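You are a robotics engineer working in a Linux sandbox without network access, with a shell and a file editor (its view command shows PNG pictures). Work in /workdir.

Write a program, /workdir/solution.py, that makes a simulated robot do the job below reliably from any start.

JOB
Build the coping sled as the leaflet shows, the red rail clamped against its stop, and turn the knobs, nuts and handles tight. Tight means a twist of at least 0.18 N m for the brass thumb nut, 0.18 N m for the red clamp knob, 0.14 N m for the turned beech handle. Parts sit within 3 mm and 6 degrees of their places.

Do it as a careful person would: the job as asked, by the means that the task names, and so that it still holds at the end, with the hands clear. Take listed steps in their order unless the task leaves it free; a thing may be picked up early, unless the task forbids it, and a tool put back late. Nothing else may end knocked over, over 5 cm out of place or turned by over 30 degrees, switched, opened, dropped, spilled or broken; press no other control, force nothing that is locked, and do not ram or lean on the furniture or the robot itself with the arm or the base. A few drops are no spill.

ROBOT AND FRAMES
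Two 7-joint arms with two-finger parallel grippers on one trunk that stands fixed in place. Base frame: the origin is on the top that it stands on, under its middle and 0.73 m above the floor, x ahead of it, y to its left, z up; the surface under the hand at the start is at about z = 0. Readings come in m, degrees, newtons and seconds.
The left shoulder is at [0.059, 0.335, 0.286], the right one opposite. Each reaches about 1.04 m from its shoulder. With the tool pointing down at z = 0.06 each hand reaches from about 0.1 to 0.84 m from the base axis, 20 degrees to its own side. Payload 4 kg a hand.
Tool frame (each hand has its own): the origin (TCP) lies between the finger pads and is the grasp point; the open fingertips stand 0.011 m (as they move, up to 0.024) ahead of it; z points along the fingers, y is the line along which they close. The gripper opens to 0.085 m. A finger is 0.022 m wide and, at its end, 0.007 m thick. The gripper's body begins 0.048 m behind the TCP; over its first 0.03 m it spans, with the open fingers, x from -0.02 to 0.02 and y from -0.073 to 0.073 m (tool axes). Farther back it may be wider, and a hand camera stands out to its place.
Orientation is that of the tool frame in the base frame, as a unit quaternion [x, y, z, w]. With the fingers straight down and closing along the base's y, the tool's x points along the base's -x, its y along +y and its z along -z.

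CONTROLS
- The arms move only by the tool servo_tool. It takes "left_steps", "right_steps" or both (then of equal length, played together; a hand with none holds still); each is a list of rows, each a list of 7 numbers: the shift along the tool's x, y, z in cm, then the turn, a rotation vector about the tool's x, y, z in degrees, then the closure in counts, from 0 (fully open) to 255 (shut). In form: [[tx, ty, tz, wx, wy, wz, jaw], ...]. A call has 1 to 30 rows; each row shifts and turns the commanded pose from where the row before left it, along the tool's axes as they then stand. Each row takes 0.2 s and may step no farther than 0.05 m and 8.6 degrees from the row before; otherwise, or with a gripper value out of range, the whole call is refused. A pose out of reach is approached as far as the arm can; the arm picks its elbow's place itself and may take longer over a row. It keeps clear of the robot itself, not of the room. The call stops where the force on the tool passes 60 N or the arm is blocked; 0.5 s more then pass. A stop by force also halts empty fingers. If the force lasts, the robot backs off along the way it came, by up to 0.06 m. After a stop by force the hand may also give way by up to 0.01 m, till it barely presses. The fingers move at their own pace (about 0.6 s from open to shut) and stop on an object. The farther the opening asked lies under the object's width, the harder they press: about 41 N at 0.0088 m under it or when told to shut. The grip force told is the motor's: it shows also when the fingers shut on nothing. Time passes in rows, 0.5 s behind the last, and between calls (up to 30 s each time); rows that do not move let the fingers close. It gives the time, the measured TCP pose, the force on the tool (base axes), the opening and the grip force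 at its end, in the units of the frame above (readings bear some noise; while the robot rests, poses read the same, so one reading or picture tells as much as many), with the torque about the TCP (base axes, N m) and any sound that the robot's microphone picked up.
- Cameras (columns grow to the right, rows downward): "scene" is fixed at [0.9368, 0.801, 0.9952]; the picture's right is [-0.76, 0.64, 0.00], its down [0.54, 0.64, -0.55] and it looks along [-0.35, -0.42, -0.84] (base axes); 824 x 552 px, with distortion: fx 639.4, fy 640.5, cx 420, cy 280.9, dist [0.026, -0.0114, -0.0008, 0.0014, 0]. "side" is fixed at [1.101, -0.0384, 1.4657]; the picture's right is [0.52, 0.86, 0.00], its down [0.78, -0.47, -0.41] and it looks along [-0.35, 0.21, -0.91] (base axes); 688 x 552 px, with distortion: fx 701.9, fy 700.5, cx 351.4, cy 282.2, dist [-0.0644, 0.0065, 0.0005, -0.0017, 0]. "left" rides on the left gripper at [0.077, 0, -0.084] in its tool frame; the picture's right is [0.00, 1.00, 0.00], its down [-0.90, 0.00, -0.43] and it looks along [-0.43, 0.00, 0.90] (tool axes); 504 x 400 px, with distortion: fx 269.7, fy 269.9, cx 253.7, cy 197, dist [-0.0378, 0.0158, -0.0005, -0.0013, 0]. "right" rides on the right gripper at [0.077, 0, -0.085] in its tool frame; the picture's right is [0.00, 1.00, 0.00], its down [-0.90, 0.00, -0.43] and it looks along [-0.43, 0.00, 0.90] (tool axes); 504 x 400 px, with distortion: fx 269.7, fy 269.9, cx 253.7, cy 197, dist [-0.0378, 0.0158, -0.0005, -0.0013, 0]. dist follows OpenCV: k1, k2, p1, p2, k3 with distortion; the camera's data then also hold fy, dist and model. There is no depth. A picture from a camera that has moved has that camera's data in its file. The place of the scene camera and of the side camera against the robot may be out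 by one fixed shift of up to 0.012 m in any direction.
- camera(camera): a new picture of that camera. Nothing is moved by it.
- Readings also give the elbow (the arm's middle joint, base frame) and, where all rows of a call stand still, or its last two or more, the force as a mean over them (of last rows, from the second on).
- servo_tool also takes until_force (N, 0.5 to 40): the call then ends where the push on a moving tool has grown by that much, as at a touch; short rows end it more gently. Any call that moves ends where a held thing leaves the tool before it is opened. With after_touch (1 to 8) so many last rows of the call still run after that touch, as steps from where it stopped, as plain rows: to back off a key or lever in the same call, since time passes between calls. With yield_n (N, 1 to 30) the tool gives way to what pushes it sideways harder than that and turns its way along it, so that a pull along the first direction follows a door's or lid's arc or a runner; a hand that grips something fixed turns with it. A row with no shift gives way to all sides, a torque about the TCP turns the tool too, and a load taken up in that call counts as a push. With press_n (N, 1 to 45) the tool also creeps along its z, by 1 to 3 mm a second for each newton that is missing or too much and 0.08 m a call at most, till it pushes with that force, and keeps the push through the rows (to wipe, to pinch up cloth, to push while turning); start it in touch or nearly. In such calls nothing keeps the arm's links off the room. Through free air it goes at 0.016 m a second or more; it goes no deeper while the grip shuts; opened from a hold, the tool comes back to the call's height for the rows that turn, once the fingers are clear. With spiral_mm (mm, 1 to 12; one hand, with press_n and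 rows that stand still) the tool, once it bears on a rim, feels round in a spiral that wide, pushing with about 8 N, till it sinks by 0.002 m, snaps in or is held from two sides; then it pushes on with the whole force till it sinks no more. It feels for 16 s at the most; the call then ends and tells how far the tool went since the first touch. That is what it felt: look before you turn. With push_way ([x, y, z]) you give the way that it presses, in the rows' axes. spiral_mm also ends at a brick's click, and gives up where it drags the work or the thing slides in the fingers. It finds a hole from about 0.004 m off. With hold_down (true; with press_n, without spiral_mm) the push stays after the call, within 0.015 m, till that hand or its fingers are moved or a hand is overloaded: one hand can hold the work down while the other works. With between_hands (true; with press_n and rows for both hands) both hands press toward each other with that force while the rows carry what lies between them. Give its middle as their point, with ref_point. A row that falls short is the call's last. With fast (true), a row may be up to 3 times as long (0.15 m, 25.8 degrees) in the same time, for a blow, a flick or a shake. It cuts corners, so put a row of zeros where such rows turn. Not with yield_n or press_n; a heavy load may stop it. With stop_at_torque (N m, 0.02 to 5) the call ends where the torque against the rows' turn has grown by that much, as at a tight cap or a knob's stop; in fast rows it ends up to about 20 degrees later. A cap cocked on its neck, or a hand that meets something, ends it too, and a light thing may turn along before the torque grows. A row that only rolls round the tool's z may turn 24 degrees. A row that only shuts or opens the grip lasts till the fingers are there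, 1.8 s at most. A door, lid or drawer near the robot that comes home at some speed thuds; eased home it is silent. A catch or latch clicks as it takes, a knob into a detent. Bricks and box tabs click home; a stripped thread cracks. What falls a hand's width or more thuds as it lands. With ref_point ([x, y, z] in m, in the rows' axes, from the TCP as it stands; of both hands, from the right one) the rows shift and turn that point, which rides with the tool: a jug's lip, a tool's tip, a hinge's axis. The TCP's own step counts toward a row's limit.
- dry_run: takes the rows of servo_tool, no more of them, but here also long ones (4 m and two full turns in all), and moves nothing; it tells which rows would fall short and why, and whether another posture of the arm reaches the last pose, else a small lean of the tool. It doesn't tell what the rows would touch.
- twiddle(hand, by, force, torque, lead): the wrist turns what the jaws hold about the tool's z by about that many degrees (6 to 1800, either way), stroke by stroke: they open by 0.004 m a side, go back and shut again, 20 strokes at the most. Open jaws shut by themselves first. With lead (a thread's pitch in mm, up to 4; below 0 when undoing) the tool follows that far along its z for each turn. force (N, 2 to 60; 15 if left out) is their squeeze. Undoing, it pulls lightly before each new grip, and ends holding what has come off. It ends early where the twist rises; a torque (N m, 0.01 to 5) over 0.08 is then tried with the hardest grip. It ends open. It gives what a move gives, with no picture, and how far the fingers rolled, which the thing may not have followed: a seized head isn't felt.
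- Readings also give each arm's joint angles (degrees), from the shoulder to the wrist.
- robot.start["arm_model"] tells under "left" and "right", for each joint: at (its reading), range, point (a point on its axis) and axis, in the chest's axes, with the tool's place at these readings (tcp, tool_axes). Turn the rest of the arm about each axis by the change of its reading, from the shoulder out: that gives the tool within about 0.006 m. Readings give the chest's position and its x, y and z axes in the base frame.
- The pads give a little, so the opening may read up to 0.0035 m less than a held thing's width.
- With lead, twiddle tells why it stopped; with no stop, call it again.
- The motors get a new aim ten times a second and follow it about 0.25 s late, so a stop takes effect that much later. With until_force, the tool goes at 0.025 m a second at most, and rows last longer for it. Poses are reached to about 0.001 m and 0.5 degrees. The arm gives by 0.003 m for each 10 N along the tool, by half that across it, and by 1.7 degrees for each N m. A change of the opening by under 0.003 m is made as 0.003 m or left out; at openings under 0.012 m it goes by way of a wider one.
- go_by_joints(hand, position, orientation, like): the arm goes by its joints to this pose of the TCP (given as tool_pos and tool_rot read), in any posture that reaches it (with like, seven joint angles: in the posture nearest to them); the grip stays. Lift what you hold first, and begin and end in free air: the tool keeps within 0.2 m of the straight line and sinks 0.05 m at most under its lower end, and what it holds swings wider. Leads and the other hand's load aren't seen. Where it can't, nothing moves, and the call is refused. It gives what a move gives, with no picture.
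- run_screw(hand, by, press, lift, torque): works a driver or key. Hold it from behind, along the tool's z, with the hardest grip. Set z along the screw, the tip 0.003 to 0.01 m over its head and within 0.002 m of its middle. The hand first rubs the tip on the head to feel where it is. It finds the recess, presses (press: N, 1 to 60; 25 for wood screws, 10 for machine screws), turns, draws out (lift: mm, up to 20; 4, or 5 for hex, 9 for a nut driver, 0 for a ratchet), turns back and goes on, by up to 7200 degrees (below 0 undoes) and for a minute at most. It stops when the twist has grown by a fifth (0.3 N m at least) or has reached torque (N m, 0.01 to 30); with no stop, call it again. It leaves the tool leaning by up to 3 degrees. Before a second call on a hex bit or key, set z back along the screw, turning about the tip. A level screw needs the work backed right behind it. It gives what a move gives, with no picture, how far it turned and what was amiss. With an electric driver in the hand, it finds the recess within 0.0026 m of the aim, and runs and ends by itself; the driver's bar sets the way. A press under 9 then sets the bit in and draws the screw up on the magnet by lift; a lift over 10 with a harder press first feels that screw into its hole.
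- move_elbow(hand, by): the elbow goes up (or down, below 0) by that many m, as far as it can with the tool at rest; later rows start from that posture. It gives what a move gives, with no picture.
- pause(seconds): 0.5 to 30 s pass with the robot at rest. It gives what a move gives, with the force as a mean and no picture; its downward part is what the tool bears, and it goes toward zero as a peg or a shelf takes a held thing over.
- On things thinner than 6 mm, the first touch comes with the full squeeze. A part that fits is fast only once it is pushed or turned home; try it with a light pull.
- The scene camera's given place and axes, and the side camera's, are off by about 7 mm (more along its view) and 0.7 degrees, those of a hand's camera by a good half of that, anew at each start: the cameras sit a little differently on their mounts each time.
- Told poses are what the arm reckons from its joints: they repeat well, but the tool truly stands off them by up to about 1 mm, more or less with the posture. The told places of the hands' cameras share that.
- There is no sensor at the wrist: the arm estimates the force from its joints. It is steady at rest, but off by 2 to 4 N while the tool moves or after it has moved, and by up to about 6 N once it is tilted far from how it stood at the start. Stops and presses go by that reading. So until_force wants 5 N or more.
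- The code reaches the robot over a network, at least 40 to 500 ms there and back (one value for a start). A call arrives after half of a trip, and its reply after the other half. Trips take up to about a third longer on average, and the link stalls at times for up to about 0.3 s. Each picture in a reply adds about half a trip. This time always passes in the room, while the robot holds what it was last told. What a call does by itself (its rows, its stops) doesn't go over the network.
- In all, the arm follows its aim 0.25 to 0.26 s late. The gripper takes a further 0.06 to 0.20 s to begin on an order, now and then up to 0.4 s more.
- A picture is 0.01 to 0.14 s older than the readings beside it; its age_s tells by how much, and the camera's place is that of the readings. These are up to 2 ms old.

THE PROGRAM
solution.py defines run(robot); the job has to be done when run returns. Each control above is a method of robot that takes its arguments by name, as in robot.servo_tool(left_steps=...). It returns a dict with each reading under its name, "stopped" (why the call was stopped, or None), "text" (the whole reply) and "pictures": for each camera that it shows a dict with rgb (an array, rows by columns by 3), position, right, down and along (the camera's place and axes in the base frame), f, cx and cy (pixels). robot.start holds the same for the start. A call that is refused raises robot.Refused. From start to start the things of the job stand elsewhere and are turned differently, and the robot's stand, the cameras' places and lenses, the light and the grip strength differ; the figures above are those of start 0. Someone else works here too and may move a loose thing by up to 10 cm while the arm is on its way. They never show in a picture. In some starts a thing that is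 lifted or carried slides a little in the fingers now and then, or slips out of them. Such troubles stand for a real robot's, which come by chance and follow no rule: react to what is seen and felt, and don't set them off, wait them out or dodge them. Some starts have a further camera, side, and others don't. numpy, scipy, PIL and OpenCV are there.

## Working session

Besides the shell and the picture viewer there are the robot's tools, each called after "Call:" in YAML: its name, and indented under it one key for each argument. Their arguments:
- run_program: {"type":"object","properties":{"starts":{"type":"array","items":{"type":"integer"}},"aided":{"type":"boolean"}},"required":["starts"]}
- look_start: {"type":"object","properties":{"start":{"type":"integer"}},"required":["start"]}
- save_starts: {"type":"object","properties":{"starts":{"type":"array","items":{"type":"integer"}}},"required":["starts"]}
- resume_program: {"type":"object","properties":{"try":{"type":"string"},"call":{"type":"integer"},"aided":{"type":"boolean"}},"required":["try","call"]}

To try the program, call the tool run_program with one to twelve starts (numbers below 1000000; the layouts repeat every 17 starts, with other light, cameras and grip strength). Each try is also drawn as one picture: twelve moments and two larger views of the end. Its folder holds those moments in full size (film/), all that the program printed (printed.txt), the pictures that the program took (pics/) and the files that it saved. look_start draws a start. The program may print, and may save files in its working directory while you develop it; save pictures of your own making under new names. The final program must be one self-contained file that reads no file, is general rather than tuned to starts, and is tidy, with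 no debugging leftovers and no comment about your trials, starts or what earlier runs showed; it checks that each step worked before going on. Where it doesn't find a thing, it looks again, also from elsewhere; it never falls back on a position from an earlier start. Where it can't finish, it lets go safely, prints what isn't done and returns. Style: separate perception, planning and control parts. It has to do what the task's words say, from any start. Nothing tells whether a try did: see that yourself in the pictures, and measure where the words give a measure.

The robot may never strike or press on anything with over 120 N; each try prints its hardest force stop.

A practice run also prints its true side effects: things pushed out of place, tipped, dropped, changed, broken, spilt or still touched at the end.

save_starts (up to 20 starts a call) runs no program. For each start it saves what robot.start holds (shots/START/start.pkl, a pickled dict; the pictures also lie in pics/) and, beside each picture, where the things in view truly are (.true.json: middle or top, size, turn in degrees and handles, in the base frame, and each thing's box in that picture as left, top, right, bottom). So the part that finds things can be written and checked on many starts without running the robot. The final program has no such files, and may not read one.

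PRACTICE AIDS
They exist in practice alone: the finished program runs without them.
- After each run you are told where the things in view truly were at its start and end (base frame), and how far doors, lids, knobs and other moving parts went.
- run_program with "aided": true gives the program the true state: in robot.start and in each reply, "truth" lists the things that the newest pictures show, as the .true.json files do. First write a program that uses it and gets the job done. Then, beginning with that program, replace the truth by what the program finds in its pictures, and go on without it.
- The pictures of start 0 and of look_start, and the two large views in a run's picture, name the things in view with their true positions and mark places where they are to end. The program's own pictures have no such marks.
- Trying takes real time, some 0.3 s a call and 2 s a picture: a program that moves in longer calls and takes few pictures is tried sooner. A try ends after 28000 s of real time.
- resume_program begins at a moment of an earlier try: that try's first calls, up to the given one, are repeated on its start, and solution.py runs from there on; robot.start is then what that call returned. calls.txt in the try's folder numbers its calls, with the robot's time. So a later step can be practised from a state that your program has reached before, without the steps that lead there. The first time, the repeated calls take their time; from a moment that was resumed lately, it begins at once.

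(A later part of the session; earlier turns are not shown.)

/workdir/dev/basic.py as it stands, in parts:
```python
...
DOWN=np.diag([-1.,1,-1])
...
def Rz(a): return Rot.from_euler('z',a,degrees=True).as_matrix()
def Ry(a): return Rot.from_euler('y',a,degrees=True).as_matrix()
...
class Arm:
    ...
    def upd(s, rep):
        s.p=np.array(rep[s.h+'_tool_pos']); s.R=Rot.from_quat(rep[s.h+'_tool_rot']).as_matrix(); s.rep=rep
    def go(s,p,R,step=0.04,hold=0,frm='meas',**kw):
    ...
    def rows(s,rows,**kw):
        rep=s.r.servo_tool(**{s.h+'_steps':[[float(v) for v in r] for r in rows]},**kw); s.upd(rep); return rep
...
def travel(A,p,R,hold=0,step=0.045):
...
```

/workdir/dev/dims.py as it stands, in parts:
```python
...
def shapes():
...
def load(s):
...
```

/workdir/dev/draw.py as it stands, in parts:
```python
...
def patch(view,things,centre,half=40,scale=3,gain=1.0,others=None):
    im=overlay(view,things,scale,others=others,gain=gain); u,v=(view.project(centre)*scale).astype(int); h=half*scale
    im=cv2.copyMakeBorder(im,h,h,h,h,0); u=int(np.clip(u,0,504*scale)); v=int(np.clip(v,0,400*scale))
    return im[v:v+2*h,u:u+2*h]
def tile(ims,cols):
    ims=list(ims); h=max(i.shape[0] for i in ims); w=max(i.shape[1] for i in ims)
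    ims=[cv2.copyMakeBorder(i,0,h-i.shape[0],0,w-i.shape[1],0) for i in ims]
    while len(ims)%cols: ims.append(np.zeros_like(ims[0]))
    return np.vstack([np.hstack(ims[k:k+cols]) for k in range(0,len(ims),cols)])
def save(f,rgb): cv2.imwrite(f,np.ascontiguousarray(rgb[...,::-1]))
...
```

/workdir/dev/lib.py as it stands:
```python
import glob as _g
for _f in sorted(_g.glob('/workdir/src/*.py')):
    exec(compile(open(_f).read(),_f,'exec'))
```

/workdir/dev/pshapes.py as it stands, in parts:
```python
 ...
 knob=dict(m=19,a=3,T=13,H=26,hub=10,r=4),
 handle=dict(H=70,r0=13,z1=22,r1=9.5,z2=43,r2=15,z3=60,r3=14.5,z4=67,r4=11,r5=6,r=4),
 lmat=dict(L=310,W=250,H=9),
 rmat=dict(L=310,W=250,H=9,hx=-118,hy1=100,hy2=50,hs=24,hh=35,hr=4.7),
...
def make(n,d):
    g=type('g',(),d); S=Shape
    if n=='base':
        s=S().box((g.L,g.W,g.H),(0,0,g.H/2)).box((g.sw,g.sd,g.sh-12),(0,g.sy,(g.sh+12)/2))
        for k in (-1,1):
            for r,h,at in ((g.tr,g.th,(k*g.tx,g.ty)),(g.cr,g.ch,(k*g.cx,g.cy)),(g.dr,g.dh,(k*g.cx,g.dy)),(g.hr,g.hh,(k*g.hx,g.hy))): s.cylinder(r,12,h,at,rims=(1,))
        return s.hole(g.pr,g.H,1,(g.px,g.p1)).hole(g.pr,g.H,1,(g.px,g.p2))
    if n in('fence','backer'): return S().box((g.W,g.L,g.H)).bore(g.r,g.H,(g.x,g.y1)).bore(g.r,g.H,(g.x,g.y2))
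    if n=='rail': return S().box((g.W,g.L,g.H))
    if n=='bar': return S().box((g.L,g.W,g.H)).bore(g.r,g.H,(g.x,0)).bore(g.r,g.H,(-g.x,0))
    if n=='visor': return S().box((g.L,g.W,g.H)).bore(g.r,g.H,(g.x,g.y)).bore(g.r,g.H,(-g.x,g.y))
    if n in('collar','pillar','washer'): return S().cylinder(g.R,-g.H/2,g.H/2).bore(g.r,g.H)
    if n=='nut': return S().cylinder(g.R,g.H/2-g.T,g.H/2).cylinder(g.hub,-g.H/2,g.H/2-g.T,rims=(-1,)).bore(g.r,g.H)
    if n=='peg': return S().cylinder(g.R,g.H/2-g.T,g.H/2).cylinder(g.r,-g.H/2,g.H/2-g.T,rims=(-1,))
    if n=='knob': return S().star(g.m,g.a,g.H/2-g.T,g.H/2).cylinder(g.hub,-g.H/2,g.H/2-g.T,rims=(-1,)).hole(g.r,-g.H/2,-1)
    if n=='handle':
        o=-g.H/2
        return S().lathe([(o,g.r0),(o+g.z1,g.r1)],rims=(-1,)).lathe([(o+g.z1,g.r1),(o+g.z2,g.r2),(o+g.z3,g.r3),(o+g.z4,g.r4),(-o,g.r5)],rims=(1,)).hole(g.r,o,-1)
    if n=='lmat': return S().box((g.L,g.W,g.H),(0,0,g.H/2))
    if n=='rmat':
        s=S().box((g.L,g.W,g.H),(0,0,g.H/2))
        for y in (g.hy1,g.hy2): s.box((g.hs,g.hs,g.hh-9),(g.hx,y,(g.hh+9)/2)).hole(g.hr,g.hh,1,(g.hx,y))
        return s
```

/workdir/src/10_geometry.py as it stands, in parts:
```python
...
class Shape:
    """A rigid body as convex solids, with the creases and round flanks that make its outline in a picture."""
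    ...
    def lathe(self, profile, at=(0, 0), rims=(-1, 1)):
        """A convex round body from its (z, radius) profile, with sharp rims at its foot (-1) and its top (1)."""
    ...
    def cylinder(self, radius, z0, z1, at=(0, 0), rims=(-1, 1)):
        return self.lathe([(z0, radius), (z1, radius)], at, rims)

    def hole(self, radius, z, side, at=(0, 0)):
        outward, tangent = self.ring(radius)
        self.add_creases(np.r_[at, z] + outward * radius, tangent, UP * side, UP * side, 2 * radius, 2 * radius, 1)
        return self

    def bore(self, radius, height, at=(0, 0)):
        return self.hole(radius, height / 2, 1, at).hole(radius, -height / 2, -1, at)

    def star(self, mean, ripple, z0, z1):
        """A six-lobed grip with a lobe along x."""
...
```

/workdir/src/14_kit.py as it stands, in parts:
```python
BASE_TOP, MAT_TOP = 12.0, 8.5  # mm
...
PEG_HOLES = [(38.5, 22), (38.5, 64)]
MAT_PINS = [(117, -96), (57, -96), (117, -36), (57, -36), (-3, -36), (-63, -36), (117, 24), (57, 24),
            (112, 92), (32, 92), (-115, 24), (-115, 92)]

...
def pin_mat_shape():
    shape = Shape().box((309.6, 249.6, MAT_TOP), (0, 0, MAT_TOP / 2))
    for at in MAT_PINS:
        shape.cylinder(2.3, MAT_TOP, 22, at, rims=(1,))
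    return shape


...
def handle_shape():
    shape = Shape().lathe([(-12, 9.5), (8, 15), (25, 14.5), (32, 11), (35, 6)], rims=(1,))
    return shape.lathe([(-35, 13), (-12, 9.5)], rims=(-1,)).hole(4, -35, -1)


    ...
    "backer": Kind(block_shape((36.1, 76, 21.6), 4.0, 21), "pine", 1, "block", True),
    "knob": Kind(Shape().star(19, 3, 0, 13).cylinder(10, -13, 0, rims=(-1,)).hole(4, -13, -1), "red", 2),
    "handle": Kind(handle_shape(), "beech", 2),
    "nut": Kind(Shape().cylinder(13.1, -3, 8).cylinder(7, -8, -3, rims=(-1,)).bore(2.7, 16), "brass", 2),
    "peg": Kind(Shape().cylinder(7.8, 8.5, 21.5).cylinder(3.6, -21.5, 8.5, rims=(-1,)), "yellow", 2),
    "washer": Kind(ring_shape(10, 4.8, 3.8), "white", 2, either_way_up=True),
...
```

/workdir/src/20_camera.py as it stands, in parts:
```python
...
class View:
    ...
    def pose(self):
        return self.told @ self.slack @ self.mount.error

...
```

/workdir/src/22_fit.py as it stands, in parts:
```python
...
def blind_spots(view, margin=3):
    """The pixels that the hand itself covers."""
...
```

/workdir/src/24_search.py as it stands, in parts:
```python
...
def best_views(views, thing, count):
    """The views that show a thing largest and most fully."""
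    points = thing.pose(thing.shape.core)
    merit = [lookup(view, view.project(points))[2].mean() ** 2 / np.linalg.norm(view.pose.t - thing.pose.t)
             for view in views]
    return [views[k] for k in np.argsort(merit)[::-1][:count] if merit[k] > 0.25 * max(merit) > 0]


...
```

View /tmp/a.png

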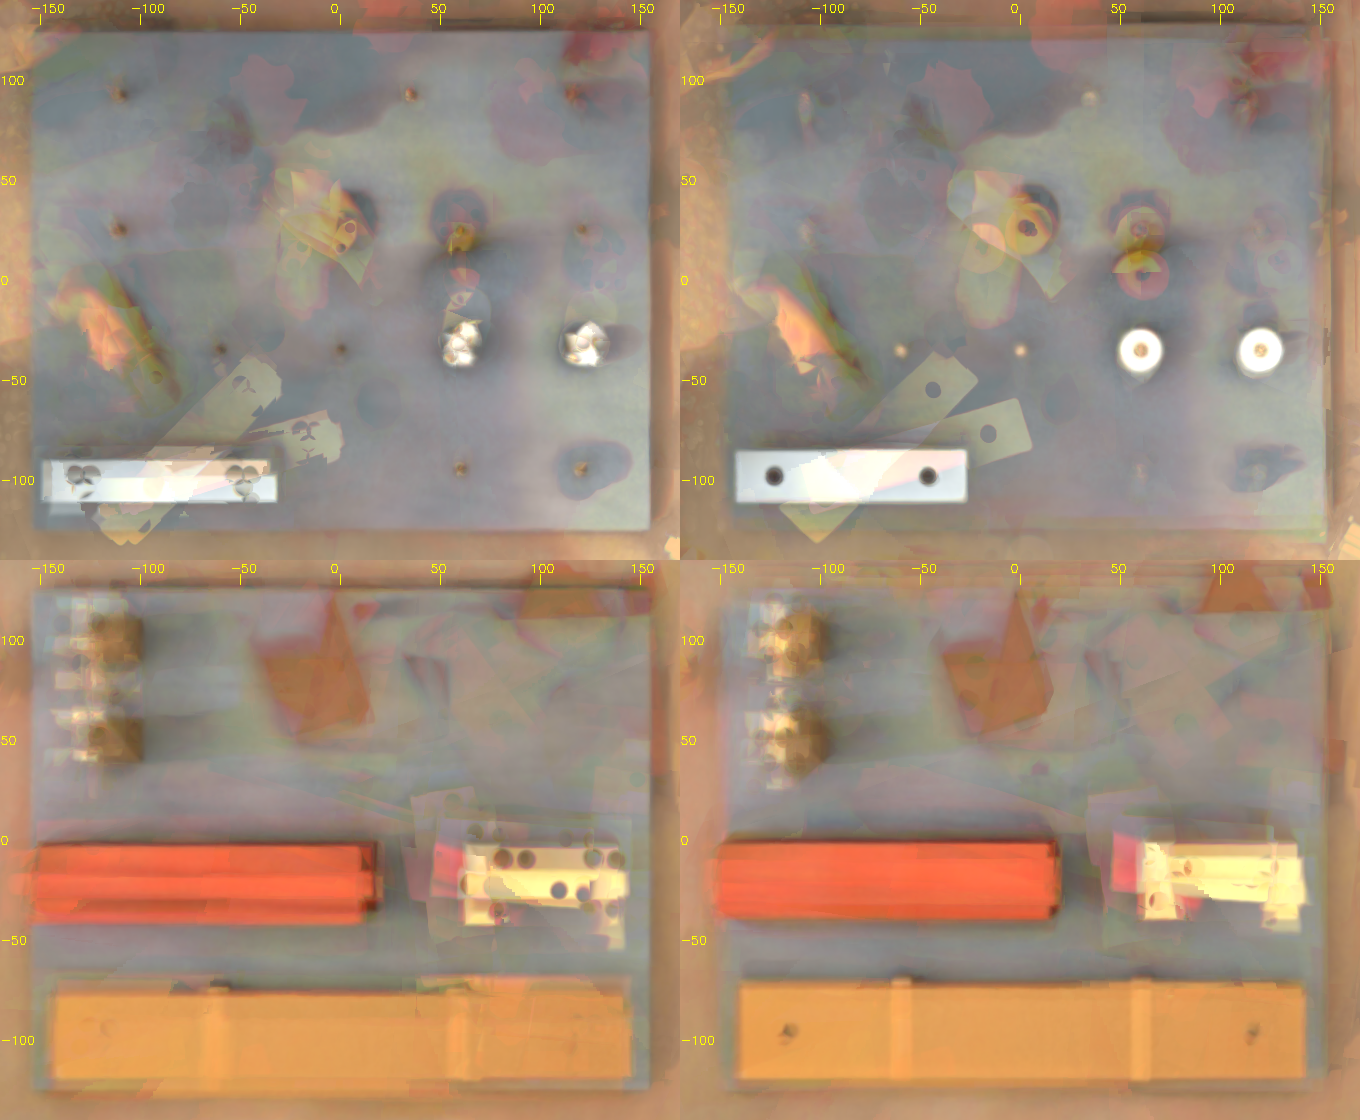

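```bash
cd /workdir/dev && export OMP_NUM_THREADS=1 OPENBLAS_NUM_THREADS=1 && python3 - <<'E'
import re
p='/workdir/src/14_kit.py'; s=open(p).read()
s=s.replace("""MAT_PINS = [(117, -96), (57, -96), (117, -36), (57, -36), (-3, -36), (-63, -36), (117, 24), (57, 24),
            (112, 92), (32, 92), (-115, 24), (-115, 92)]""","""MAT_PINS = [(120, -95), (60, -95), (120, -35), (60, -35), (0, -35), (-60, -35), (120, 25), (60, 25),
            (115, 92), (35, 92), (-110, 25), (-110, 92)]""")
s=s.replace("shape.cylinder(2.3, MAT_TOP, 22, at, rims=(1,))","shape.cylinder(2.2, MAT_TOP, 19, at, rims=(1,))")
open(p,'w').write(s)
p='/workdir/dev/pshapes.py'; s=open(p).read()
s=s.replace(" lmat=dict(L=310,W=250,H=9),"," lmat=dict(L=310,W=250,H=9,**{f'{k}{i}':v for i,(x,y) in enumerate(MAT_PINS) for k,v in (('x',x),('y',y),('h',19),('r',2.2))}),")
s=s.replace("    if n=='lmat': return S().box((g.L,g.W,g.H),(0,0,g.H/2))","""    if n=='lmat':
        s=S().box((g.L,g.W,g.H),(0,0,g.H/2))
        for i in range(12): s.cylinder(d[f'r{i}'],9,d[f'h{i}'],(d[f'x{i}'],d[f'y{i}']),rims=(1,))
        return s""")
open(p,'w').write(s)
E
time python3 t4.py "range(17)" 2>&1 | cut -c1-330
```

```text
0 n=23 t=26 bas.69 pin.52 blo.67 vis.82 rai.86 fen.82 fen.81 bac.88 kno.55 kno.54 han.56 han.53 nut.83 nut.83 peg.68 peg.54 was.85 was.81 col.77 col.74 bar.88 pil.61 pil.43
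1 n=23 t=25 bas.74 pin.46 blo.69 vis.57 rai.88 fen.83 fen.82 bac.89 kno.56 kno.51 han.60 han.56 nut.82 nut.79 peg.60 peg.50 was.80 was.78 col.72 col.68 bar.87 pil.71 pil.70 [visor off 4 tilt 1/0]
2 n=21 t=31 bas.74 pin.45 blo.64 vis.78 rai.86 fen.85 fen.80 bac.88 kno.56 kno.52 han.57 han.54 nut.83 nut.80 peg.76 peg.75 was.52 was.49 col.80 col.76 bar.55 [bar off 17 tilt 0/0] [pillar off 9000 tilt 0/0] [washer off 335 tilt 63/0] [pillar off 9000 tilt 0/0] [washer off 277 tilt 63/0]
3 n=17 t=42 bas.73 pin.48 rai.44 fen.52 bac.66 kno.59 kno.50 han.50 nut.82 nut.82 peg.55 was.83 was.82 col.76 col.74 bar.84 pil.66 [visor off 9000 tilt 0/0] [rail off 282 tilt 21/0] [fence off 346 tilt 1/19] [fence off 216 tilt 1/0] [peg off 232 tilt 1/82] [pillar off 39 tilt 0/0]
4 n=22 t=27 bas.74 pin.41 blo.66 vis.76 rai.85 fen.84 fen.82 bac.87 kno.54 kno.53 han.57 han.55 nut.80 nut.78 peg.74 peg.71 was.85 was.52 col.77 col.70 bar.51 pil.59 [bar off 16 tilt 1/0] [pillar off 50 tilt 1/0] [washer off 60 tilt 1/0]
5 n=22 t=29 bas.70 pin.42 blo.58 vis.68 rai.80 fen.71 fen.67 bac.87 kno.56 kno.51 han.57 han.45 nut.81 nut.81 peg.68 peg.61 was.85 was.84 col.76 col.71 bar.86 pil.68 [pillar off 134 tilt 0/0]
6 n=22 t=26 bas.73 pin.48 blo.61 vis.69 rai.85 fen.83 fen.78 bac.88 kno.56 kno.52 han.61 han.55 nut.82 nut.64 peg.73 peg.59 was.85 was.84 col.76 col.71 bar.87 pil.51 [pillar off 314 tilt 88/0]
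7 n=21 t=24 bas.69 pin.45 blo.70 vis.77 rai.86 fen.83 fen.80 bac.85 han.58 han.58 nut.79 nut.79 peg.74 peg.72 was.84 was.83 col.74 col.71 bar.85 pil.60 pil.53
8 n=23 t=23 bas.71 pin.44 blo.72 vis.78 rai.86 fen.80 fen.79 bac.89 kno.56 kno.51 han.55 han.53 nut.80 nut.74 peg.66 peg.64 was.83 was.82 col.76 col.72 bar.87 pil.69 pil.60
9 n=23 t=32 bas.65 pin.47 blo.64 vis.71 rai.78 fen.79 fen.69 bac.85 kno.50 kno.46 han.58 han.52 nut.73 nut.53 peg.71 peg.66 was.82 was.82 col.62 col.42 bar.81 pil.63 pil.62 [collar off 3 tilt 12/46]
10 n=21 t=35 bas.69 pin.44 blo.63 vis.72 rai.80 fen.78 fen.77 bac.85 kno.54 kno.48 han.57 han.47 nut.82 nut.81 peg.51 peg.41 was.47 was.46 col.76 col.72 bar.45 [bar off 8 tilt 2/0] [peg off 1 tilt 89/82] [pillar off 9000 tilt 0/0] [washer off 340 tilt 62/0] [pillar off 9000 tilt 0/0] [washer off 286 tilt 62/0]
11 n=23 t=21 bas.70 pin.43 blo.72 vis.79 rai.89 fen.83 fen.76 bac.89 kno.55 kno.55 han.52 han.42 nut.83 nut.82 peg.75 peg.74 was.87 was.85 col.79 col.77 bar.88 pil.70 pil.63
12 n=22 t=31 bas.70 pin.43 blo.70 vis.76 rai.85 fen.80 fen.80 bac.85 kno.52 kno.48 han.54 han.51 nut.81 nut.76 peg.72 peg.72 was.85 col.68 col.66 bar.84 pil.65 pil.55 [washer off 61 tilt 2/0]
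13 n=21 t=35 bas.69 pin.49 blo.69 vis.83 rai.86 fen.84 fen.81 bac.92 kno.59 kno.51 han.53 han.49 nut.80 nut.75 peg.73 peg.71 was.83 was.52 col.70 col.70 bar.87 [pillar off 9000 tilt 0/0] [washer off 60 tilt 1/0] [pillar off 9000 tilt 0/0]
14 n=23 t=27 bas.71 pin.46 blo.68 vis.75 rai.85 fen.80 fen.67 bac.85 kno.56 kno.44 han.53 han.53 nut.82 nut.81 peg.64 peg.58 was.85 was.84 col.80 col.76 bar.84 pil.74 pil.71
15 n=23 t=27 bas.72 pin.46 blo.73 vis.89 rai.88 fen.84 fen.82 bac.92 kno.56 kno.50 han.50 han.46 nut.83 nut.77 peg.75 peg.57 was.79 was.78 col.79 col.74 bar.84 pil.64 pil.48
16 n=22 t=27 bas.72 pin.44 blo.66 vis.78 rai.90 fen.84 fen.71 bac.89 kno.55 han.56 han.55 nut.79 nut.78 peg.76 peg.75 was.81 was.81 col.77 col.74 bar.81 pil.65 pil.41 [pillar off 254 tilt 1/90]
real	4m12.763s
user	7m31.317s
sys	0m4.120s
```

```bash
cd /workdir/dev && export OMP_NUM_THREADS=1 OPENBLAS_NUM_THREADS=1 && cat > add.py <<'E'
import pickle,numpy as np
for s in range(17):
    st=pickle.load(open(f'../data/state{s}.pkl','rb')); det=pickle.load(open(f'../data/det{s}.pkl','rb'))
    st['t']=[t for t in st['t'] if t[0] not in('knob','handle')]
    for n,R,t,sc in det:
        if n in('knob','handle') and sc>0.49: st['t'].append((n,R,t))
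        if n in('nut','peg') and sc>0.6 and all(np.linalg.norm(t-q[2])>0.01 for q in st['t']): st['t'].append((n,R,t))
    pickle.dump(st,open(f'../data/state{s}.pkl','wb'))
E
python3 add.py; python3 - <<'E'
p='/workdir/dev/pshapes.py'; s=open(p).read()
s=s.replace("handle=dict(H=70,r0=13,z1=22,r1=9.5,z2=43,r2=15,z3=60,r3=14.5,z4=67,r4=11,r5=6,r=4),","handle=dict(H=70,r0=13,z1=23,r1=9.5,z2=43,r2=15,z3=60,r3=14.5,z4=67,r4=11,r5=6,r=4),")
open(p,'w').write(s)
E
time python3 dims.py "[0,1,4,6,8,11,12,13,14,15]" "[3,3,2,2,2,1.5]" | cut -c1-700
```

```text
base rms 0.31 seen 0.63 L=289.4 W=179.5 H=12.2 tx=115.1 ty=65.9 th=73.9 tr=2.5 cx=38.5 cy=-20.1 ch=55.7 cr=3.5 dy=-62.1 dh=21.4 dr=3.5 hx=115.1 hy=-48.0 hh=23.7 hr=2.9 px=38.5 p1=22.0 p2=64.1 pr=4.0 sy=-82.1 sw=31.5 sd=9.7 sh=22.3
fence rms 0.21 seen 0.76 L=75.8 W=39.8 H=11.5 x=0.0 y1=-21.0 y2=21.0 r=4.0
backer rms 0.19 seen 0.81 L=76.0 W=36.1 H=21.5 x=-0.0 y1=-21.0 y2=21.0 r=4.0
rail rms 0.18 seen 0.81 L=166.1 W=36.2 H=20.3
bar rms 0.23 seen 0.76 L=115.2 W=26.1 H=11.3 x=38.5 r=4.1
visor rms 0.22 seen 0.73 L=279.8 W=47.6 H=7.6 x=115.0 y=0.0 r=3.5
collar rms 0.24 seen 0.72 R=9.9 H=9.4 r=4.5
pillar rms 0.28 seen 0.59 R=9.0 H=40.0 r=3.5
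washer rms 0.22 seen 0.80 R=10.1 H=4.8 r=3.8
nut rms 0.21 seen 0.75 R=13.1 H=16.2 T=11.0 hub=7.2 r=2.8
peg rms 0.26 seen 0.66 R=7.7 H=40.9 T=12.2 r=3.8
knob rms 0.31 seen 0.60 m=18.2 a=2.7 T=12.6 H=26.2 hub=10.9 r=4.2
handle rms 0.28 seen 0.62 H=70.1 r0=14.7 z1=23.0 r1=10.1 z2=43.9 r2=15.7 z3=60.7 r3=15.8 z4=67.4 r4=11.2 r5=6.0 r=4.2
lmat rms 0.30 seen 0.56 L=309.6 W=249.6 H=8.4 x0=119.9 y0=-95.0 h0=16.5 r0=2.3 x1=60.0 y1=-95.0 h1=15.3 r1=2.4 x2=120.1 y2=-35.0 h2=19.0 r2=2.1 x3=60.0 y3=-35.0 h3=19.0 r3=2.2 x4=0.0 y4=-35.0 h4=20.2 r4=2.1 x5=-60.0 y5=-35.0 h5=20.1 r5=2.2 x6=119.8 y6=25.0 h6=16.5 r6=2.0 x7=60.0 y7=25.0 h7=16.3 r7=2.1 x8=114.9 y8=91.8 h8=16.8 r8=2.3 x9=35.0 y9=91.9 h9=16.3 r9=2.4 x10=-110.0 y10=24.9 h10=16.2 r10=2.4 x11=-109.9 y11=91.8 h11=16.5 r11=2.4
rmat rms 0.24 seen 0.70 L=309.8 W=249.3 H=8.3 hx=-109.8 hy1=99.8 hy2=49.8 hs=21.9 hh=40.7 hr=4.2
fingers rms 0.20 seen 0.21 px=21.8 py=6.6 pz=37.3 ahead=0.0 gap=0.0
real	1m1.166s
user	1m41.121s
sys	0m1.603s
```

```bash
cd /workdir/dev && export OMP_NUM_THREADS=1 OPENBLAS_NUM_THREADS=1 && cat > t5.py <<'E'
from dims import *
S,dS=shapes(); views,mounts,things,_=load(6)
for t in things: t.shape=S[t.name]
for v in views: v.blind=blind_spots(v)
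ims=[]
for n in ('knob','handle'):
  for t in [t for t in things if t.name==n]:
    for v in best_views(views,t,4): ims.append(patch(v,[t],t.pose.t,half=62,scale=4,gain=1.2,others=things))
save('/tmp/a.png',tile(ims,4))
E
python3 t5.py
```

```text
(no output)
```

View /tmp/a.png

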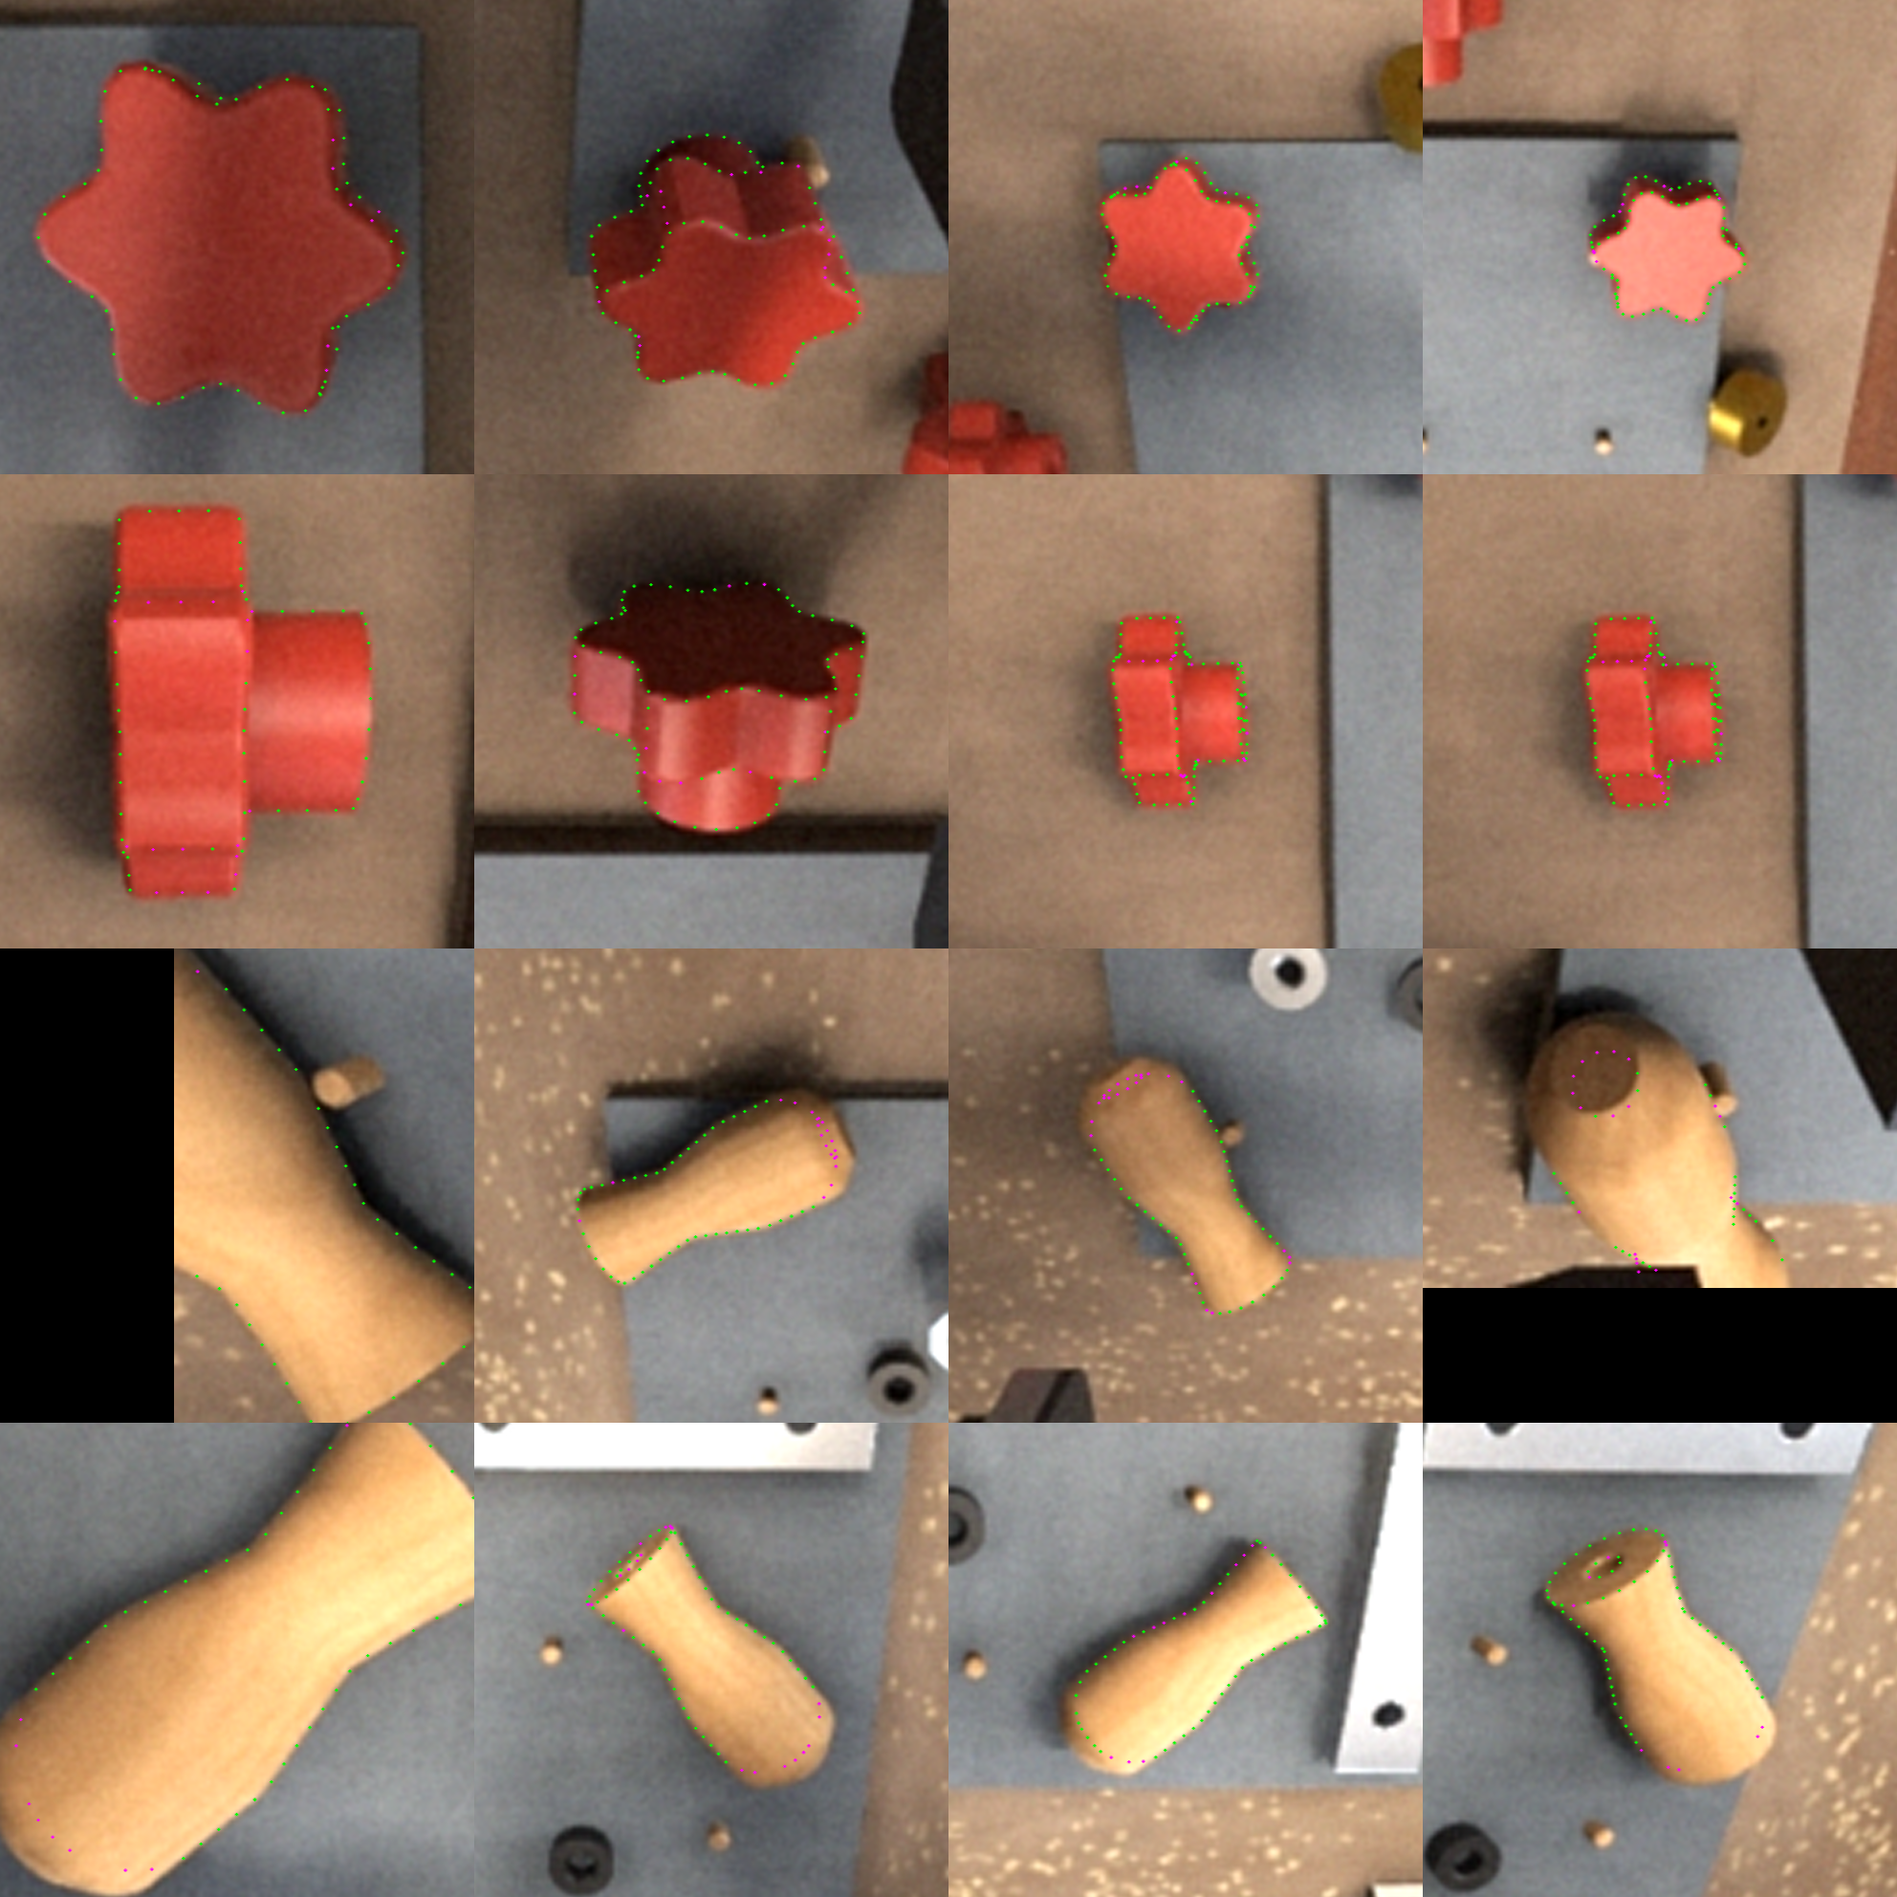

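```bash
cd /workdir/dev && export OMP_NUM_THREADS=1 OPENBLAS_NUM_THREADS=1 && python3 - <<'E'
import json,pickle,numpy as np
d=json.load(open('dims.json')); d['handle'].update(H=76,z3=62,r3=16,z4=71.5,r4=13.5,r5=6.5); json.dump(d,open('dims.json','w'))
for s in range(17):
    st=pickle.load(open(f'../data/state{s}.pkl','rb'))
    st['t']=[(n,R,t+R[:,2]*0.003*(n=='handle')) for n,R,t in st['t']]
    pickle.dump(st,open(f'../data/state{s}.pkl','wb'))
E
python3 dims.py "[0,1,4,6,8,12,13,14]" "[3,3,2,2,2,1.5,1.5]" | grep -E "handle|knob|peg|nut"; python3 - <<'E'
import sys; sys.path.insert(0,'.')
from dims import *
S,dS=shapes(); views,mounts,things,_=load(6)
for t in things: t.shape=S[t.name]
for v in views: v.blind=blind_spots(v)
ims=[]
for n,h in (('handle',62),('peg',62),('nut',62)):
  for t in [t for t in things if t.name==n][-1:]:
    for v in best_views(views,t,4): ims.append(patch(v,[t],t.pose.t,half=h,scale=3,gain=1.2,others=things))
save('/tmp/a.png',tile(ims,4))
E
```

```text
nut rms 0.22 seen 0.74 R=13.1 H=16.5 T=10.9 hub=7.5 r=2.7
peg rms 0.26 seen 0.65 R=7.7 H=41.0 T=12.2 r=3.8
knob rms 0.31 seen 0.59 m=18.2 a=2.6 T=12.7 H=26.2 hub=10.9 r=4.3
handle rms 0.26 seen 0.67 H=75.2 r0=14.7 z1=23.2 r1=10.1 z2=44.0 r2=15.8 z3=63.6 r3=15.9 z4=68.9 r4=14.9 r5=7.7 r=4.4
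```

View /tmp/a.png

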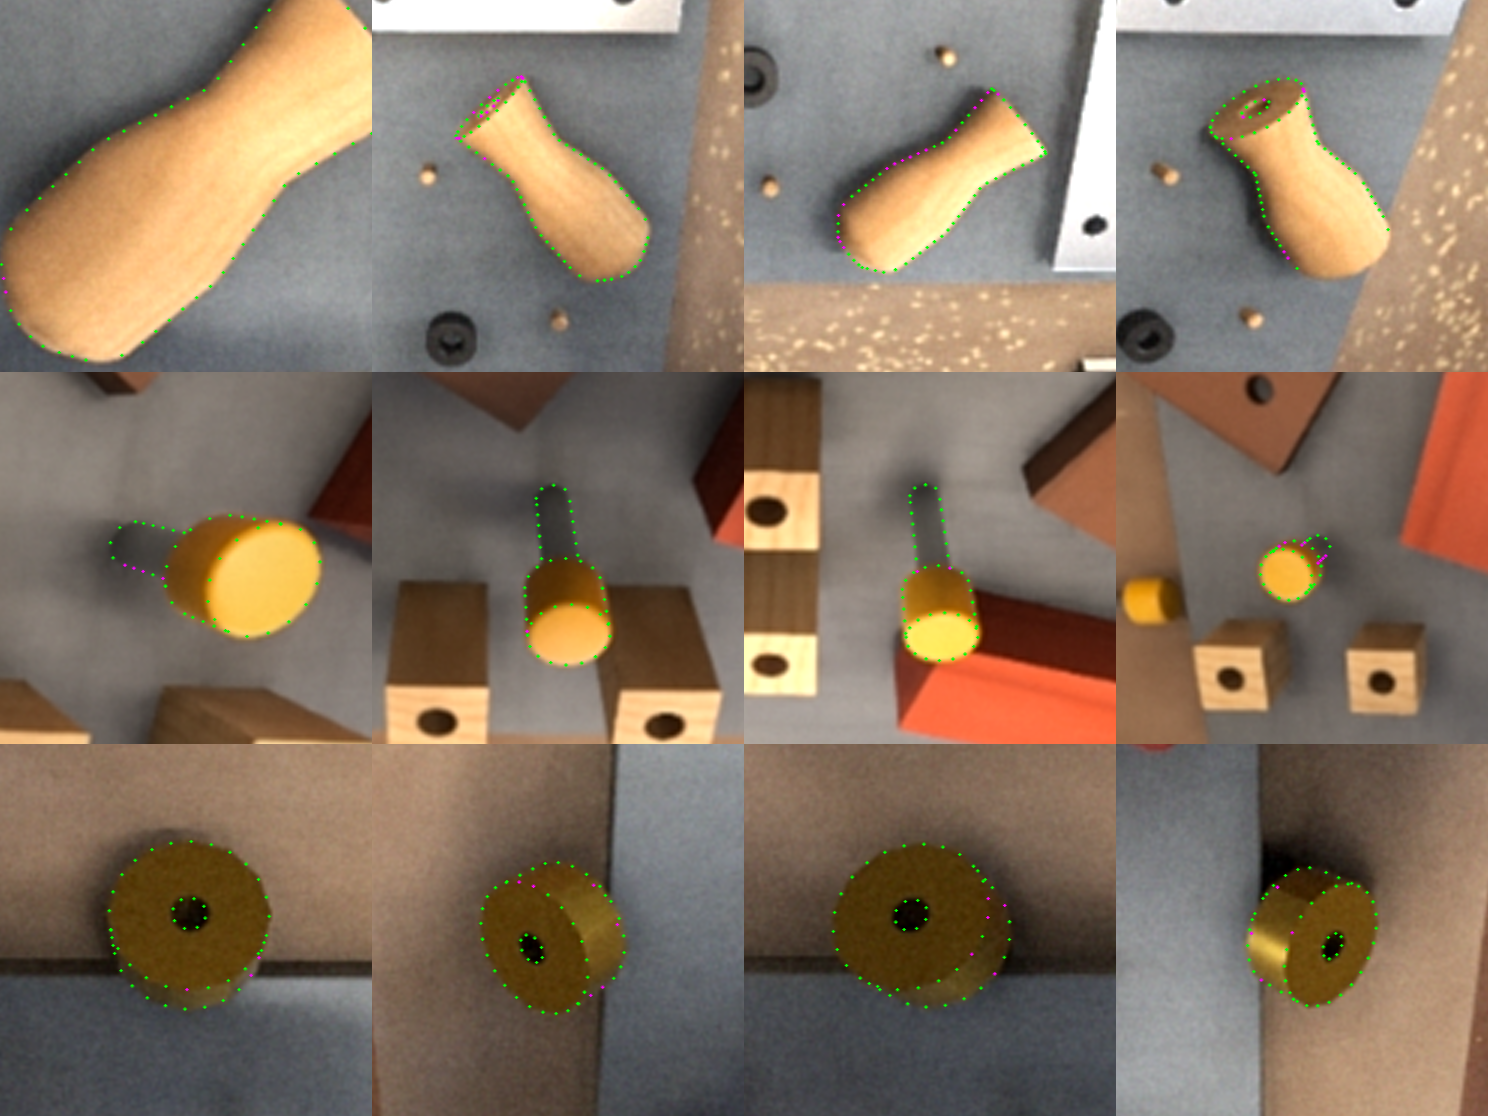

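```bash
cd /workdir/dev && export OMP_NUM_THREADS=1 OPENBLAS_NUM_THREADS=1 && python3 - <<'E'
p='/workdir/src/14_kit.py'; s=open(p).read()
s=s.replace("""MAT_PINS = [(120, -95), (60, -95), (120, -35), (60, -35), (0, -35), (-60, -35), (120, 25), (60, 25),
            (115, 92), (35, 92), (-110, 25), (-110, 92)]""","""MAT_PINS = {16.5: [(120, -95), (60, -95), (120, 25), (60, 25), (115, 92), (35, 92), (-110, 25), (-110, 92)],
            20.5: [(120, -35), (60, -35), (0, -35), (-60, -35)]}  # by the height of their tops""")
s=s.replace("""    for at in MAT_PINS:
        shape.cylinder(2.2, MAT_TOP, 19, at, rims=(1,))""","""    for top, places in MAT_PINS.items():
        for at in places:
            shape.cylinder(2.3, MAT_TOP, top, at, rims=(1,))""")
s=s.replace("""    shape = Shape().lathe([(-12, 9.5), (8, 15), (25, 14.5), (32, 11), (35, 6)], rims=(1,))
    return shape.lathe([(-35, 13), (-12, 9.5)], rims=(-1,)).hole(4, -35, -1)""","""    shape = Shape().lathe([(-14.4, 10.1), (6.4, 15.8), (26, 16), (31.3, 14.8), (37.6, 7.7)], rims=(1,))
    return shape.lathe([(-37.6, 14.7), (-14.4, 10.1)], rims=(-1,)).hole(4.4, -37.6, -1)""")
s=s.replace("Shape().star(19, 3, 0, 13).cylinder(10, -13, 0, rims=(-1,)).hole(4, -13, -1)","Shape().star(18.2, 2.65, 0.4, 13.1).cylinder(10.9, -13.1, 0.4, rims=(-1,)).hole(4.3, -13.1, -1)")
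s=s.replace("Shape().cylinder(13.1, -3, 8).cylinder(7, -8, -3, rims=(-1,)).bore(2.7, 16)","Shape().cylinder(13.1, -3, 8).cylinder(7.5, -8, -3, rims=(-1,)).bore(2.7, 16)")
s=s.replace("Shape().cylinder(7.8, 8.5, 21.5).cylinder(3.6, -21.5, 8.5, rims=(-1,))","Shape().cylinder(7.7, 9.2, 21.5).lathe([(-21.5, 2.6), (-19.5, 3.7), (9.2, 3.7)], rims=(-1,))")
open(p,'w').write(s)
p='/workdir/dev/pshapes.py'; s=open(p).read()
s=s.replace("enumerate(MAT_PINS)","enumerate([(120,-95),(60,-95),(120,-35),(60,-35),(0,-35),(-60,-35),(120,25),(60,25),(115,92),(35,92),(-110,25),(-110,92)])")
open(p,'w').write(s)
E
python3 - <<'E'
import pickle,numpy as np
np.set_printoptions(precision=4,suppress=True)
for s in (0,6):
  print('start',s)
  for n,R,t in pickle.load(open(f'/workdir/data/state{s}.pkl','rb'))['t']:
    print(n,t,'axis',R[:,2].round(2),'yaw',np.degrees(np.arctan2(R[1,0],R[0,0])).round(1))
E
python3 - <<'E'
import pickle,numpy as np
st=pickle.load(open('/workdir/shots/0/start.pkl','rb'))
m=st['arm_model']; print(m.keys()); 
import json
print(json.dumps(m['left'],default=lambda a:np.asarray(a).tolist())[:1500]); print([k for k in st]); print(st['text'][:200])
E
```

```text
start 0
base [0.5648 0.2271 0.    ] axis [-0.  0.  1.] yaw 176.2
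visor [ 0.5643 -0.2502  0.0224] axis [-0.  0.  1.] yaw -173.8
rail [ 0.4914 -0.1808  0.0204] axis [-0. -0.  1.] yaw 96.2
backer [ 0.6411 -0.1533  0.0198] axis [-0.  0.  1.] yaw -87.8
bar [0.5141 0.3944 0.0145] axis [-0. -0.  1.] yaw 16.1
collar [0.687  0.3856 0.0136] axis [-0. -0.  1.] yaw 89.0
pillar [0.4241 0.5495 0.0288] axis [0. 0. 1.] yaw -170.0
washer [0.6876 0.4456 0.0194] axis [-0. -0.  1.] yaw 89.0
fence [ 0.5413 -0.0868  0.0146] axis [-0.  0.  1.] yaw 96.4
peg [ 0.55   -0.0406  0.0306] axis [-0. -0.  1.] yaw 175.0
collar [0.4261 0.3936 0.0135] axis [ 0. -0.  1.] yaw 80.0
washer [0.6278 0.4463 0.0194] axis [-0. -0.  1.] yaw 89.0
nut [0.6272 0.4832 0.0164] axis [0. 0. 1.] yaw -5.0
lmat [ 0.5678  0.4819 -0.    ] axis [-0. -0.  1.] yaw -0.6
rmat [ 0.5536 -0.1556 -0.    ] axis [-0.  0.  1.] yaw 6.3
knob [0.6625 0.5555 0.0224] axis [-0. -0.  1.] yaw 1.2
knob [0.5338 0.568  0.0222] axis [-0. -0.  1.] yaw -73.6
handle [0.4044 0.7178 0.0165] axis [0.99 0.16 0.05] yaw -82.0
handle [0.4638 0.4534 0.0248] axis [ 0.04 -1.    0.02] yaw -175.8
nut [0.5495 0.5001 0.0164] axis [0. 0. 1.] yaw 170.6
start 6
base [0.5432 0.2201 0.    ] axis [0. 0. 1.] yaw 6.0
visor [ 0.5491 -0.218   0.0221] axis [0. 0. 1.] yaw 178.6
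rail [ 0.5596 -0.1211  0.0202] axis [-0.  0.  1.] yaw -108.5
backer [ 0.6913 -0.1304  0.0195] axis [-0.  0.  1.] yaw 171.3
bar [0.4653 0.3868 0.0146] axis [ 0. -0.  1.] yaw 179.9
fence [ 0.6449 -0.0272  0.0145] axis [-0. -0.  1.] yaw -62.1
collar [0.7154 0.4017 0.0047] axis [0. 0. 1.] yaw 59.0
pillar [0.4976 0.5539 0.0289] axis [ 0. -0.  1.] yaw 103.9
washer [0.6704 0.4498 0.0194] axis [ 0. -0.  1.] yaw 90.0
fence [ 0.5441 -0.0186  0.0145] axis [ 0. -0.  1.] yaw 144.0
peg [ 0.4814 -0.0462  0.0305] axis [-0. -0.  1.] yaw -46.0
collar [0.4825 0.518  0.014 ] axis [0. 0. 1.] yaw 13.0
washer [0.6105 0.4498 0.0193] axis [0. 0. 1.] yaw 90.0
lmat [0.5504 0.4849 0.    ] axis [ 0. -0.  1.] yaw -0.1
rmat [ 0.5514 -0.1226 -0.0001] axis [-0.  0.  1.] yaw -1.4
knob [0.6826 0.5846 0.0222] axis [ 0. -0.  1.] yaw -124.4
knob [0.6148 0.644  0.019 ] axis [-0.01  1.    0.01] yaw 179.8
handle [0.4307 0.5902 0.0249] axis [0.9  0.43 0.02] yaw -62.6
handle [0.4444 0.4519 0.0248] axis [-0.67  0.74  0.02] yaw 42.1
nut [0.5555 0.5119 0.0165] axis [0. 0. 1.] yaw 158.6
nut [0.7148 0.5207 0.0108] axis [ 0.67 -0.    0.74] yaw 157.9
dict_keys(['left', 'right'])
{"at": [-8.18, 7.3, 29.26, 91.82, -3.52, 81.82, -142.2], "range": [[-175.0, 175.0], [-126.0, 126.0], [-175.0, 175.0], [2.0, 145.0], [-175.0, 175.0], [-117.0, 117.0], [-175.0, 175.0]], "point": [[0.06, 0.33, -0.1283], [0.0592, 0.3353, 0.0], [0.0848, 0.3454, 0.2087], [0.1151, 0.3442, 0.417], [0.282, 0.4654, 0.3869], [0.365, 0.5295, 0.3719], [0.365, 0.5295, 0.2044]], "axis": [[0.0, 0.0, -1.0], [-0.1423, 0.9898, 0.0], [0.1257, 0.0181, 0.9919], [-0.6041, 0.7945, 0.0621], [0.7825, 0.6061, -0.1423], [-0.6122, 0.7907, 0.0014], [-0.0009, 0.0011, -1.0]], "slides": [false, false, false, false, false, false, false], "tcp": [0.3649, 0.5297, 0.0624], "tool_axes":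 [[-1.0, 0.0009, 0.0009], [0.0009, 1.0, 0.0011], [-0.0009, 0.0011, -1.0]]}
['stopped', 'text', 'clock', 'left_tool_pos', 'left_tool_rot', 'left_contact_force', 'left_torque', 'left_width', 'left_grasp_force', 'left_joint angles', 'left_elbow', 'right_tool_pos', 'right_tool_rot', 'right_contact_force', 'right_torque', 'right_width', 'right_grasp_force', 'right_joint angles', 'right_elbow', 'chest position', 'chest axes', 'pictures', 'arm_model']
clock: 0.0
left_tool_pos: [0.365, 0.5297, 0.3481]
left_tool_rot: [0.001, 1.0, 0.001, 0.0]
left_contact_force: [0.0, 0.0, 0.0]
left_torque: [0.0, 0.0, 0.0]
left_width: 0.0851
left_grasp_force: 0.2
left
```

```bash
cd /workdir && cat > dev/exp.py <<'E'
from basic import *
import re
def state(s): return pickle.load(open(f'/workdir/data/state{s}.pkl','rb'))['t']
def get(s,name,k=0): return [(R,t) for n,R,t in state(s) if n==name][k]
def yaw_of(R): return np.degrees(np.arctan2(R[1,0],R[0,0]))
def tip(w): return 0.011+np.sqrt(0.0575**2-(0.037-(0.085-w)/2)**2)-0.044
def counts(w): return int(round(255*(1-w/0.0851)))
def extra(rep):
    return ' | '.join(l for l in rep['text'].split('\n') if l.strip() and not re.match(r'(left_|right_|chest|clock)',l))
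def show(A,tag):
    r=A.rep;h=A.h
    print(tag,'t',r['clock'],'p',r[h+'_tool_pos'],'F',r[h+'_contact_force'],'T',r[h+'_torque'],'w',r[h+'_width'],'g',r[h+'_grasp_force'],'j7',r[h+'_joint angles'][6],extra(r)[:400],flush=True)
def jaw(A,w,n=1):
    A.jaw=counts(w); A.rows([[0]*6+[A.jaw]]*n)
def exact(A,p,R):
    travel(A,p,R,hold=1); A.go(p,R,hold=1)
def up(A,z): A.go([A.p[0],A.p[1],z],A.R)
def twid(A,**k):
    A.upd(A.r.twiddle(hand=A.h,**k)); A.jaw=counts(A.rep[A.h+'_width']); show(A,f'twiddle {k}')
E
cat > solution.py <<'E'
import sys; sys.path.insert(0,'/workdir/dev')
from exp import *
def run(robot):
    L=Arm(robot,'left'); R=Arm(robot,'right'); out=[]
    def pic(A):
        rep=A.pic(); out.append((A.h,rep['pictures'][A.h],{**{k:v for k,v in R.rep.items() if k.startswith('right')},**{k:v for k,v in L.rep.items() if k.startswith('left')}}))
    travel(L,[0.52,0.3,0.33],Rz(180)@DOWN)
    travel(R,[0.5,-0.2,0.3],Rz(-90)@DOWN)
    travel(R,[0.52,0.05,0.36],Rz(-90)@Ry(55)@DOWN,hold=1)
    pic(R)
    for yaw in (90,-90):
        travel(L,[0.52,0.3,0.33],Rz(yaw)@DOWN,hold=1); pic(R)
    jaw(L,0.0); pic(R); jaw(L,0.04); pic(R)
    travel(R,[0.5,-0.25,0.3],Rz(-90)@DOWN)
    pickle.dump(out,open('hand.pkl','wb'))
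    Rb,tb=get(0,'base'); Rk,tk=get(0,'knob',0)
    Rg=Rz(180+yaw_of(Rk))@DOWN; z=0.0225+tip(0.037)
    jaw(L,0.055); exact(L,[tk[0],tk[1],0.09],Rg); L.go([tk[0],tk[1],z],Rg,hold=1); show(L,'at knob')
    jaw(L,0.028); show(L,'grasp'); up(L,0.14); pic(L)
    s=tb+Rb@[0.0385,-0.02,0.056]; zt=z-0.009+0.056
    travel(L,[s[0],s[1],0.14],Rg); exact(L,[s[0],s[1],zt+0.004],Rg); show(L,'over'); print(s); pic(L)
    L.rows([[0,0,0.1,0,0,0,L.jaw]]*14,until_force=6); show(L,'touch')
    L.rows([[0,0,0,0,0,0,L.jaw]]*5,press_n=8); show(L,'press')
    twid(L,by=180,lead=1.25,force=20); pic(L)
    twid(L,by=720,lead=1.25,force=20); pic(L)
    twid(L,by=1800,lead=1.25,force=20,torque=0.25); pic(L)
    twid(L,by=1800,lead=1.25,force=20,torque=0.25); pic(L)
    jaw(L,0.06); up(L,0.16); pic(L)
E
```

```text
(no output)
```

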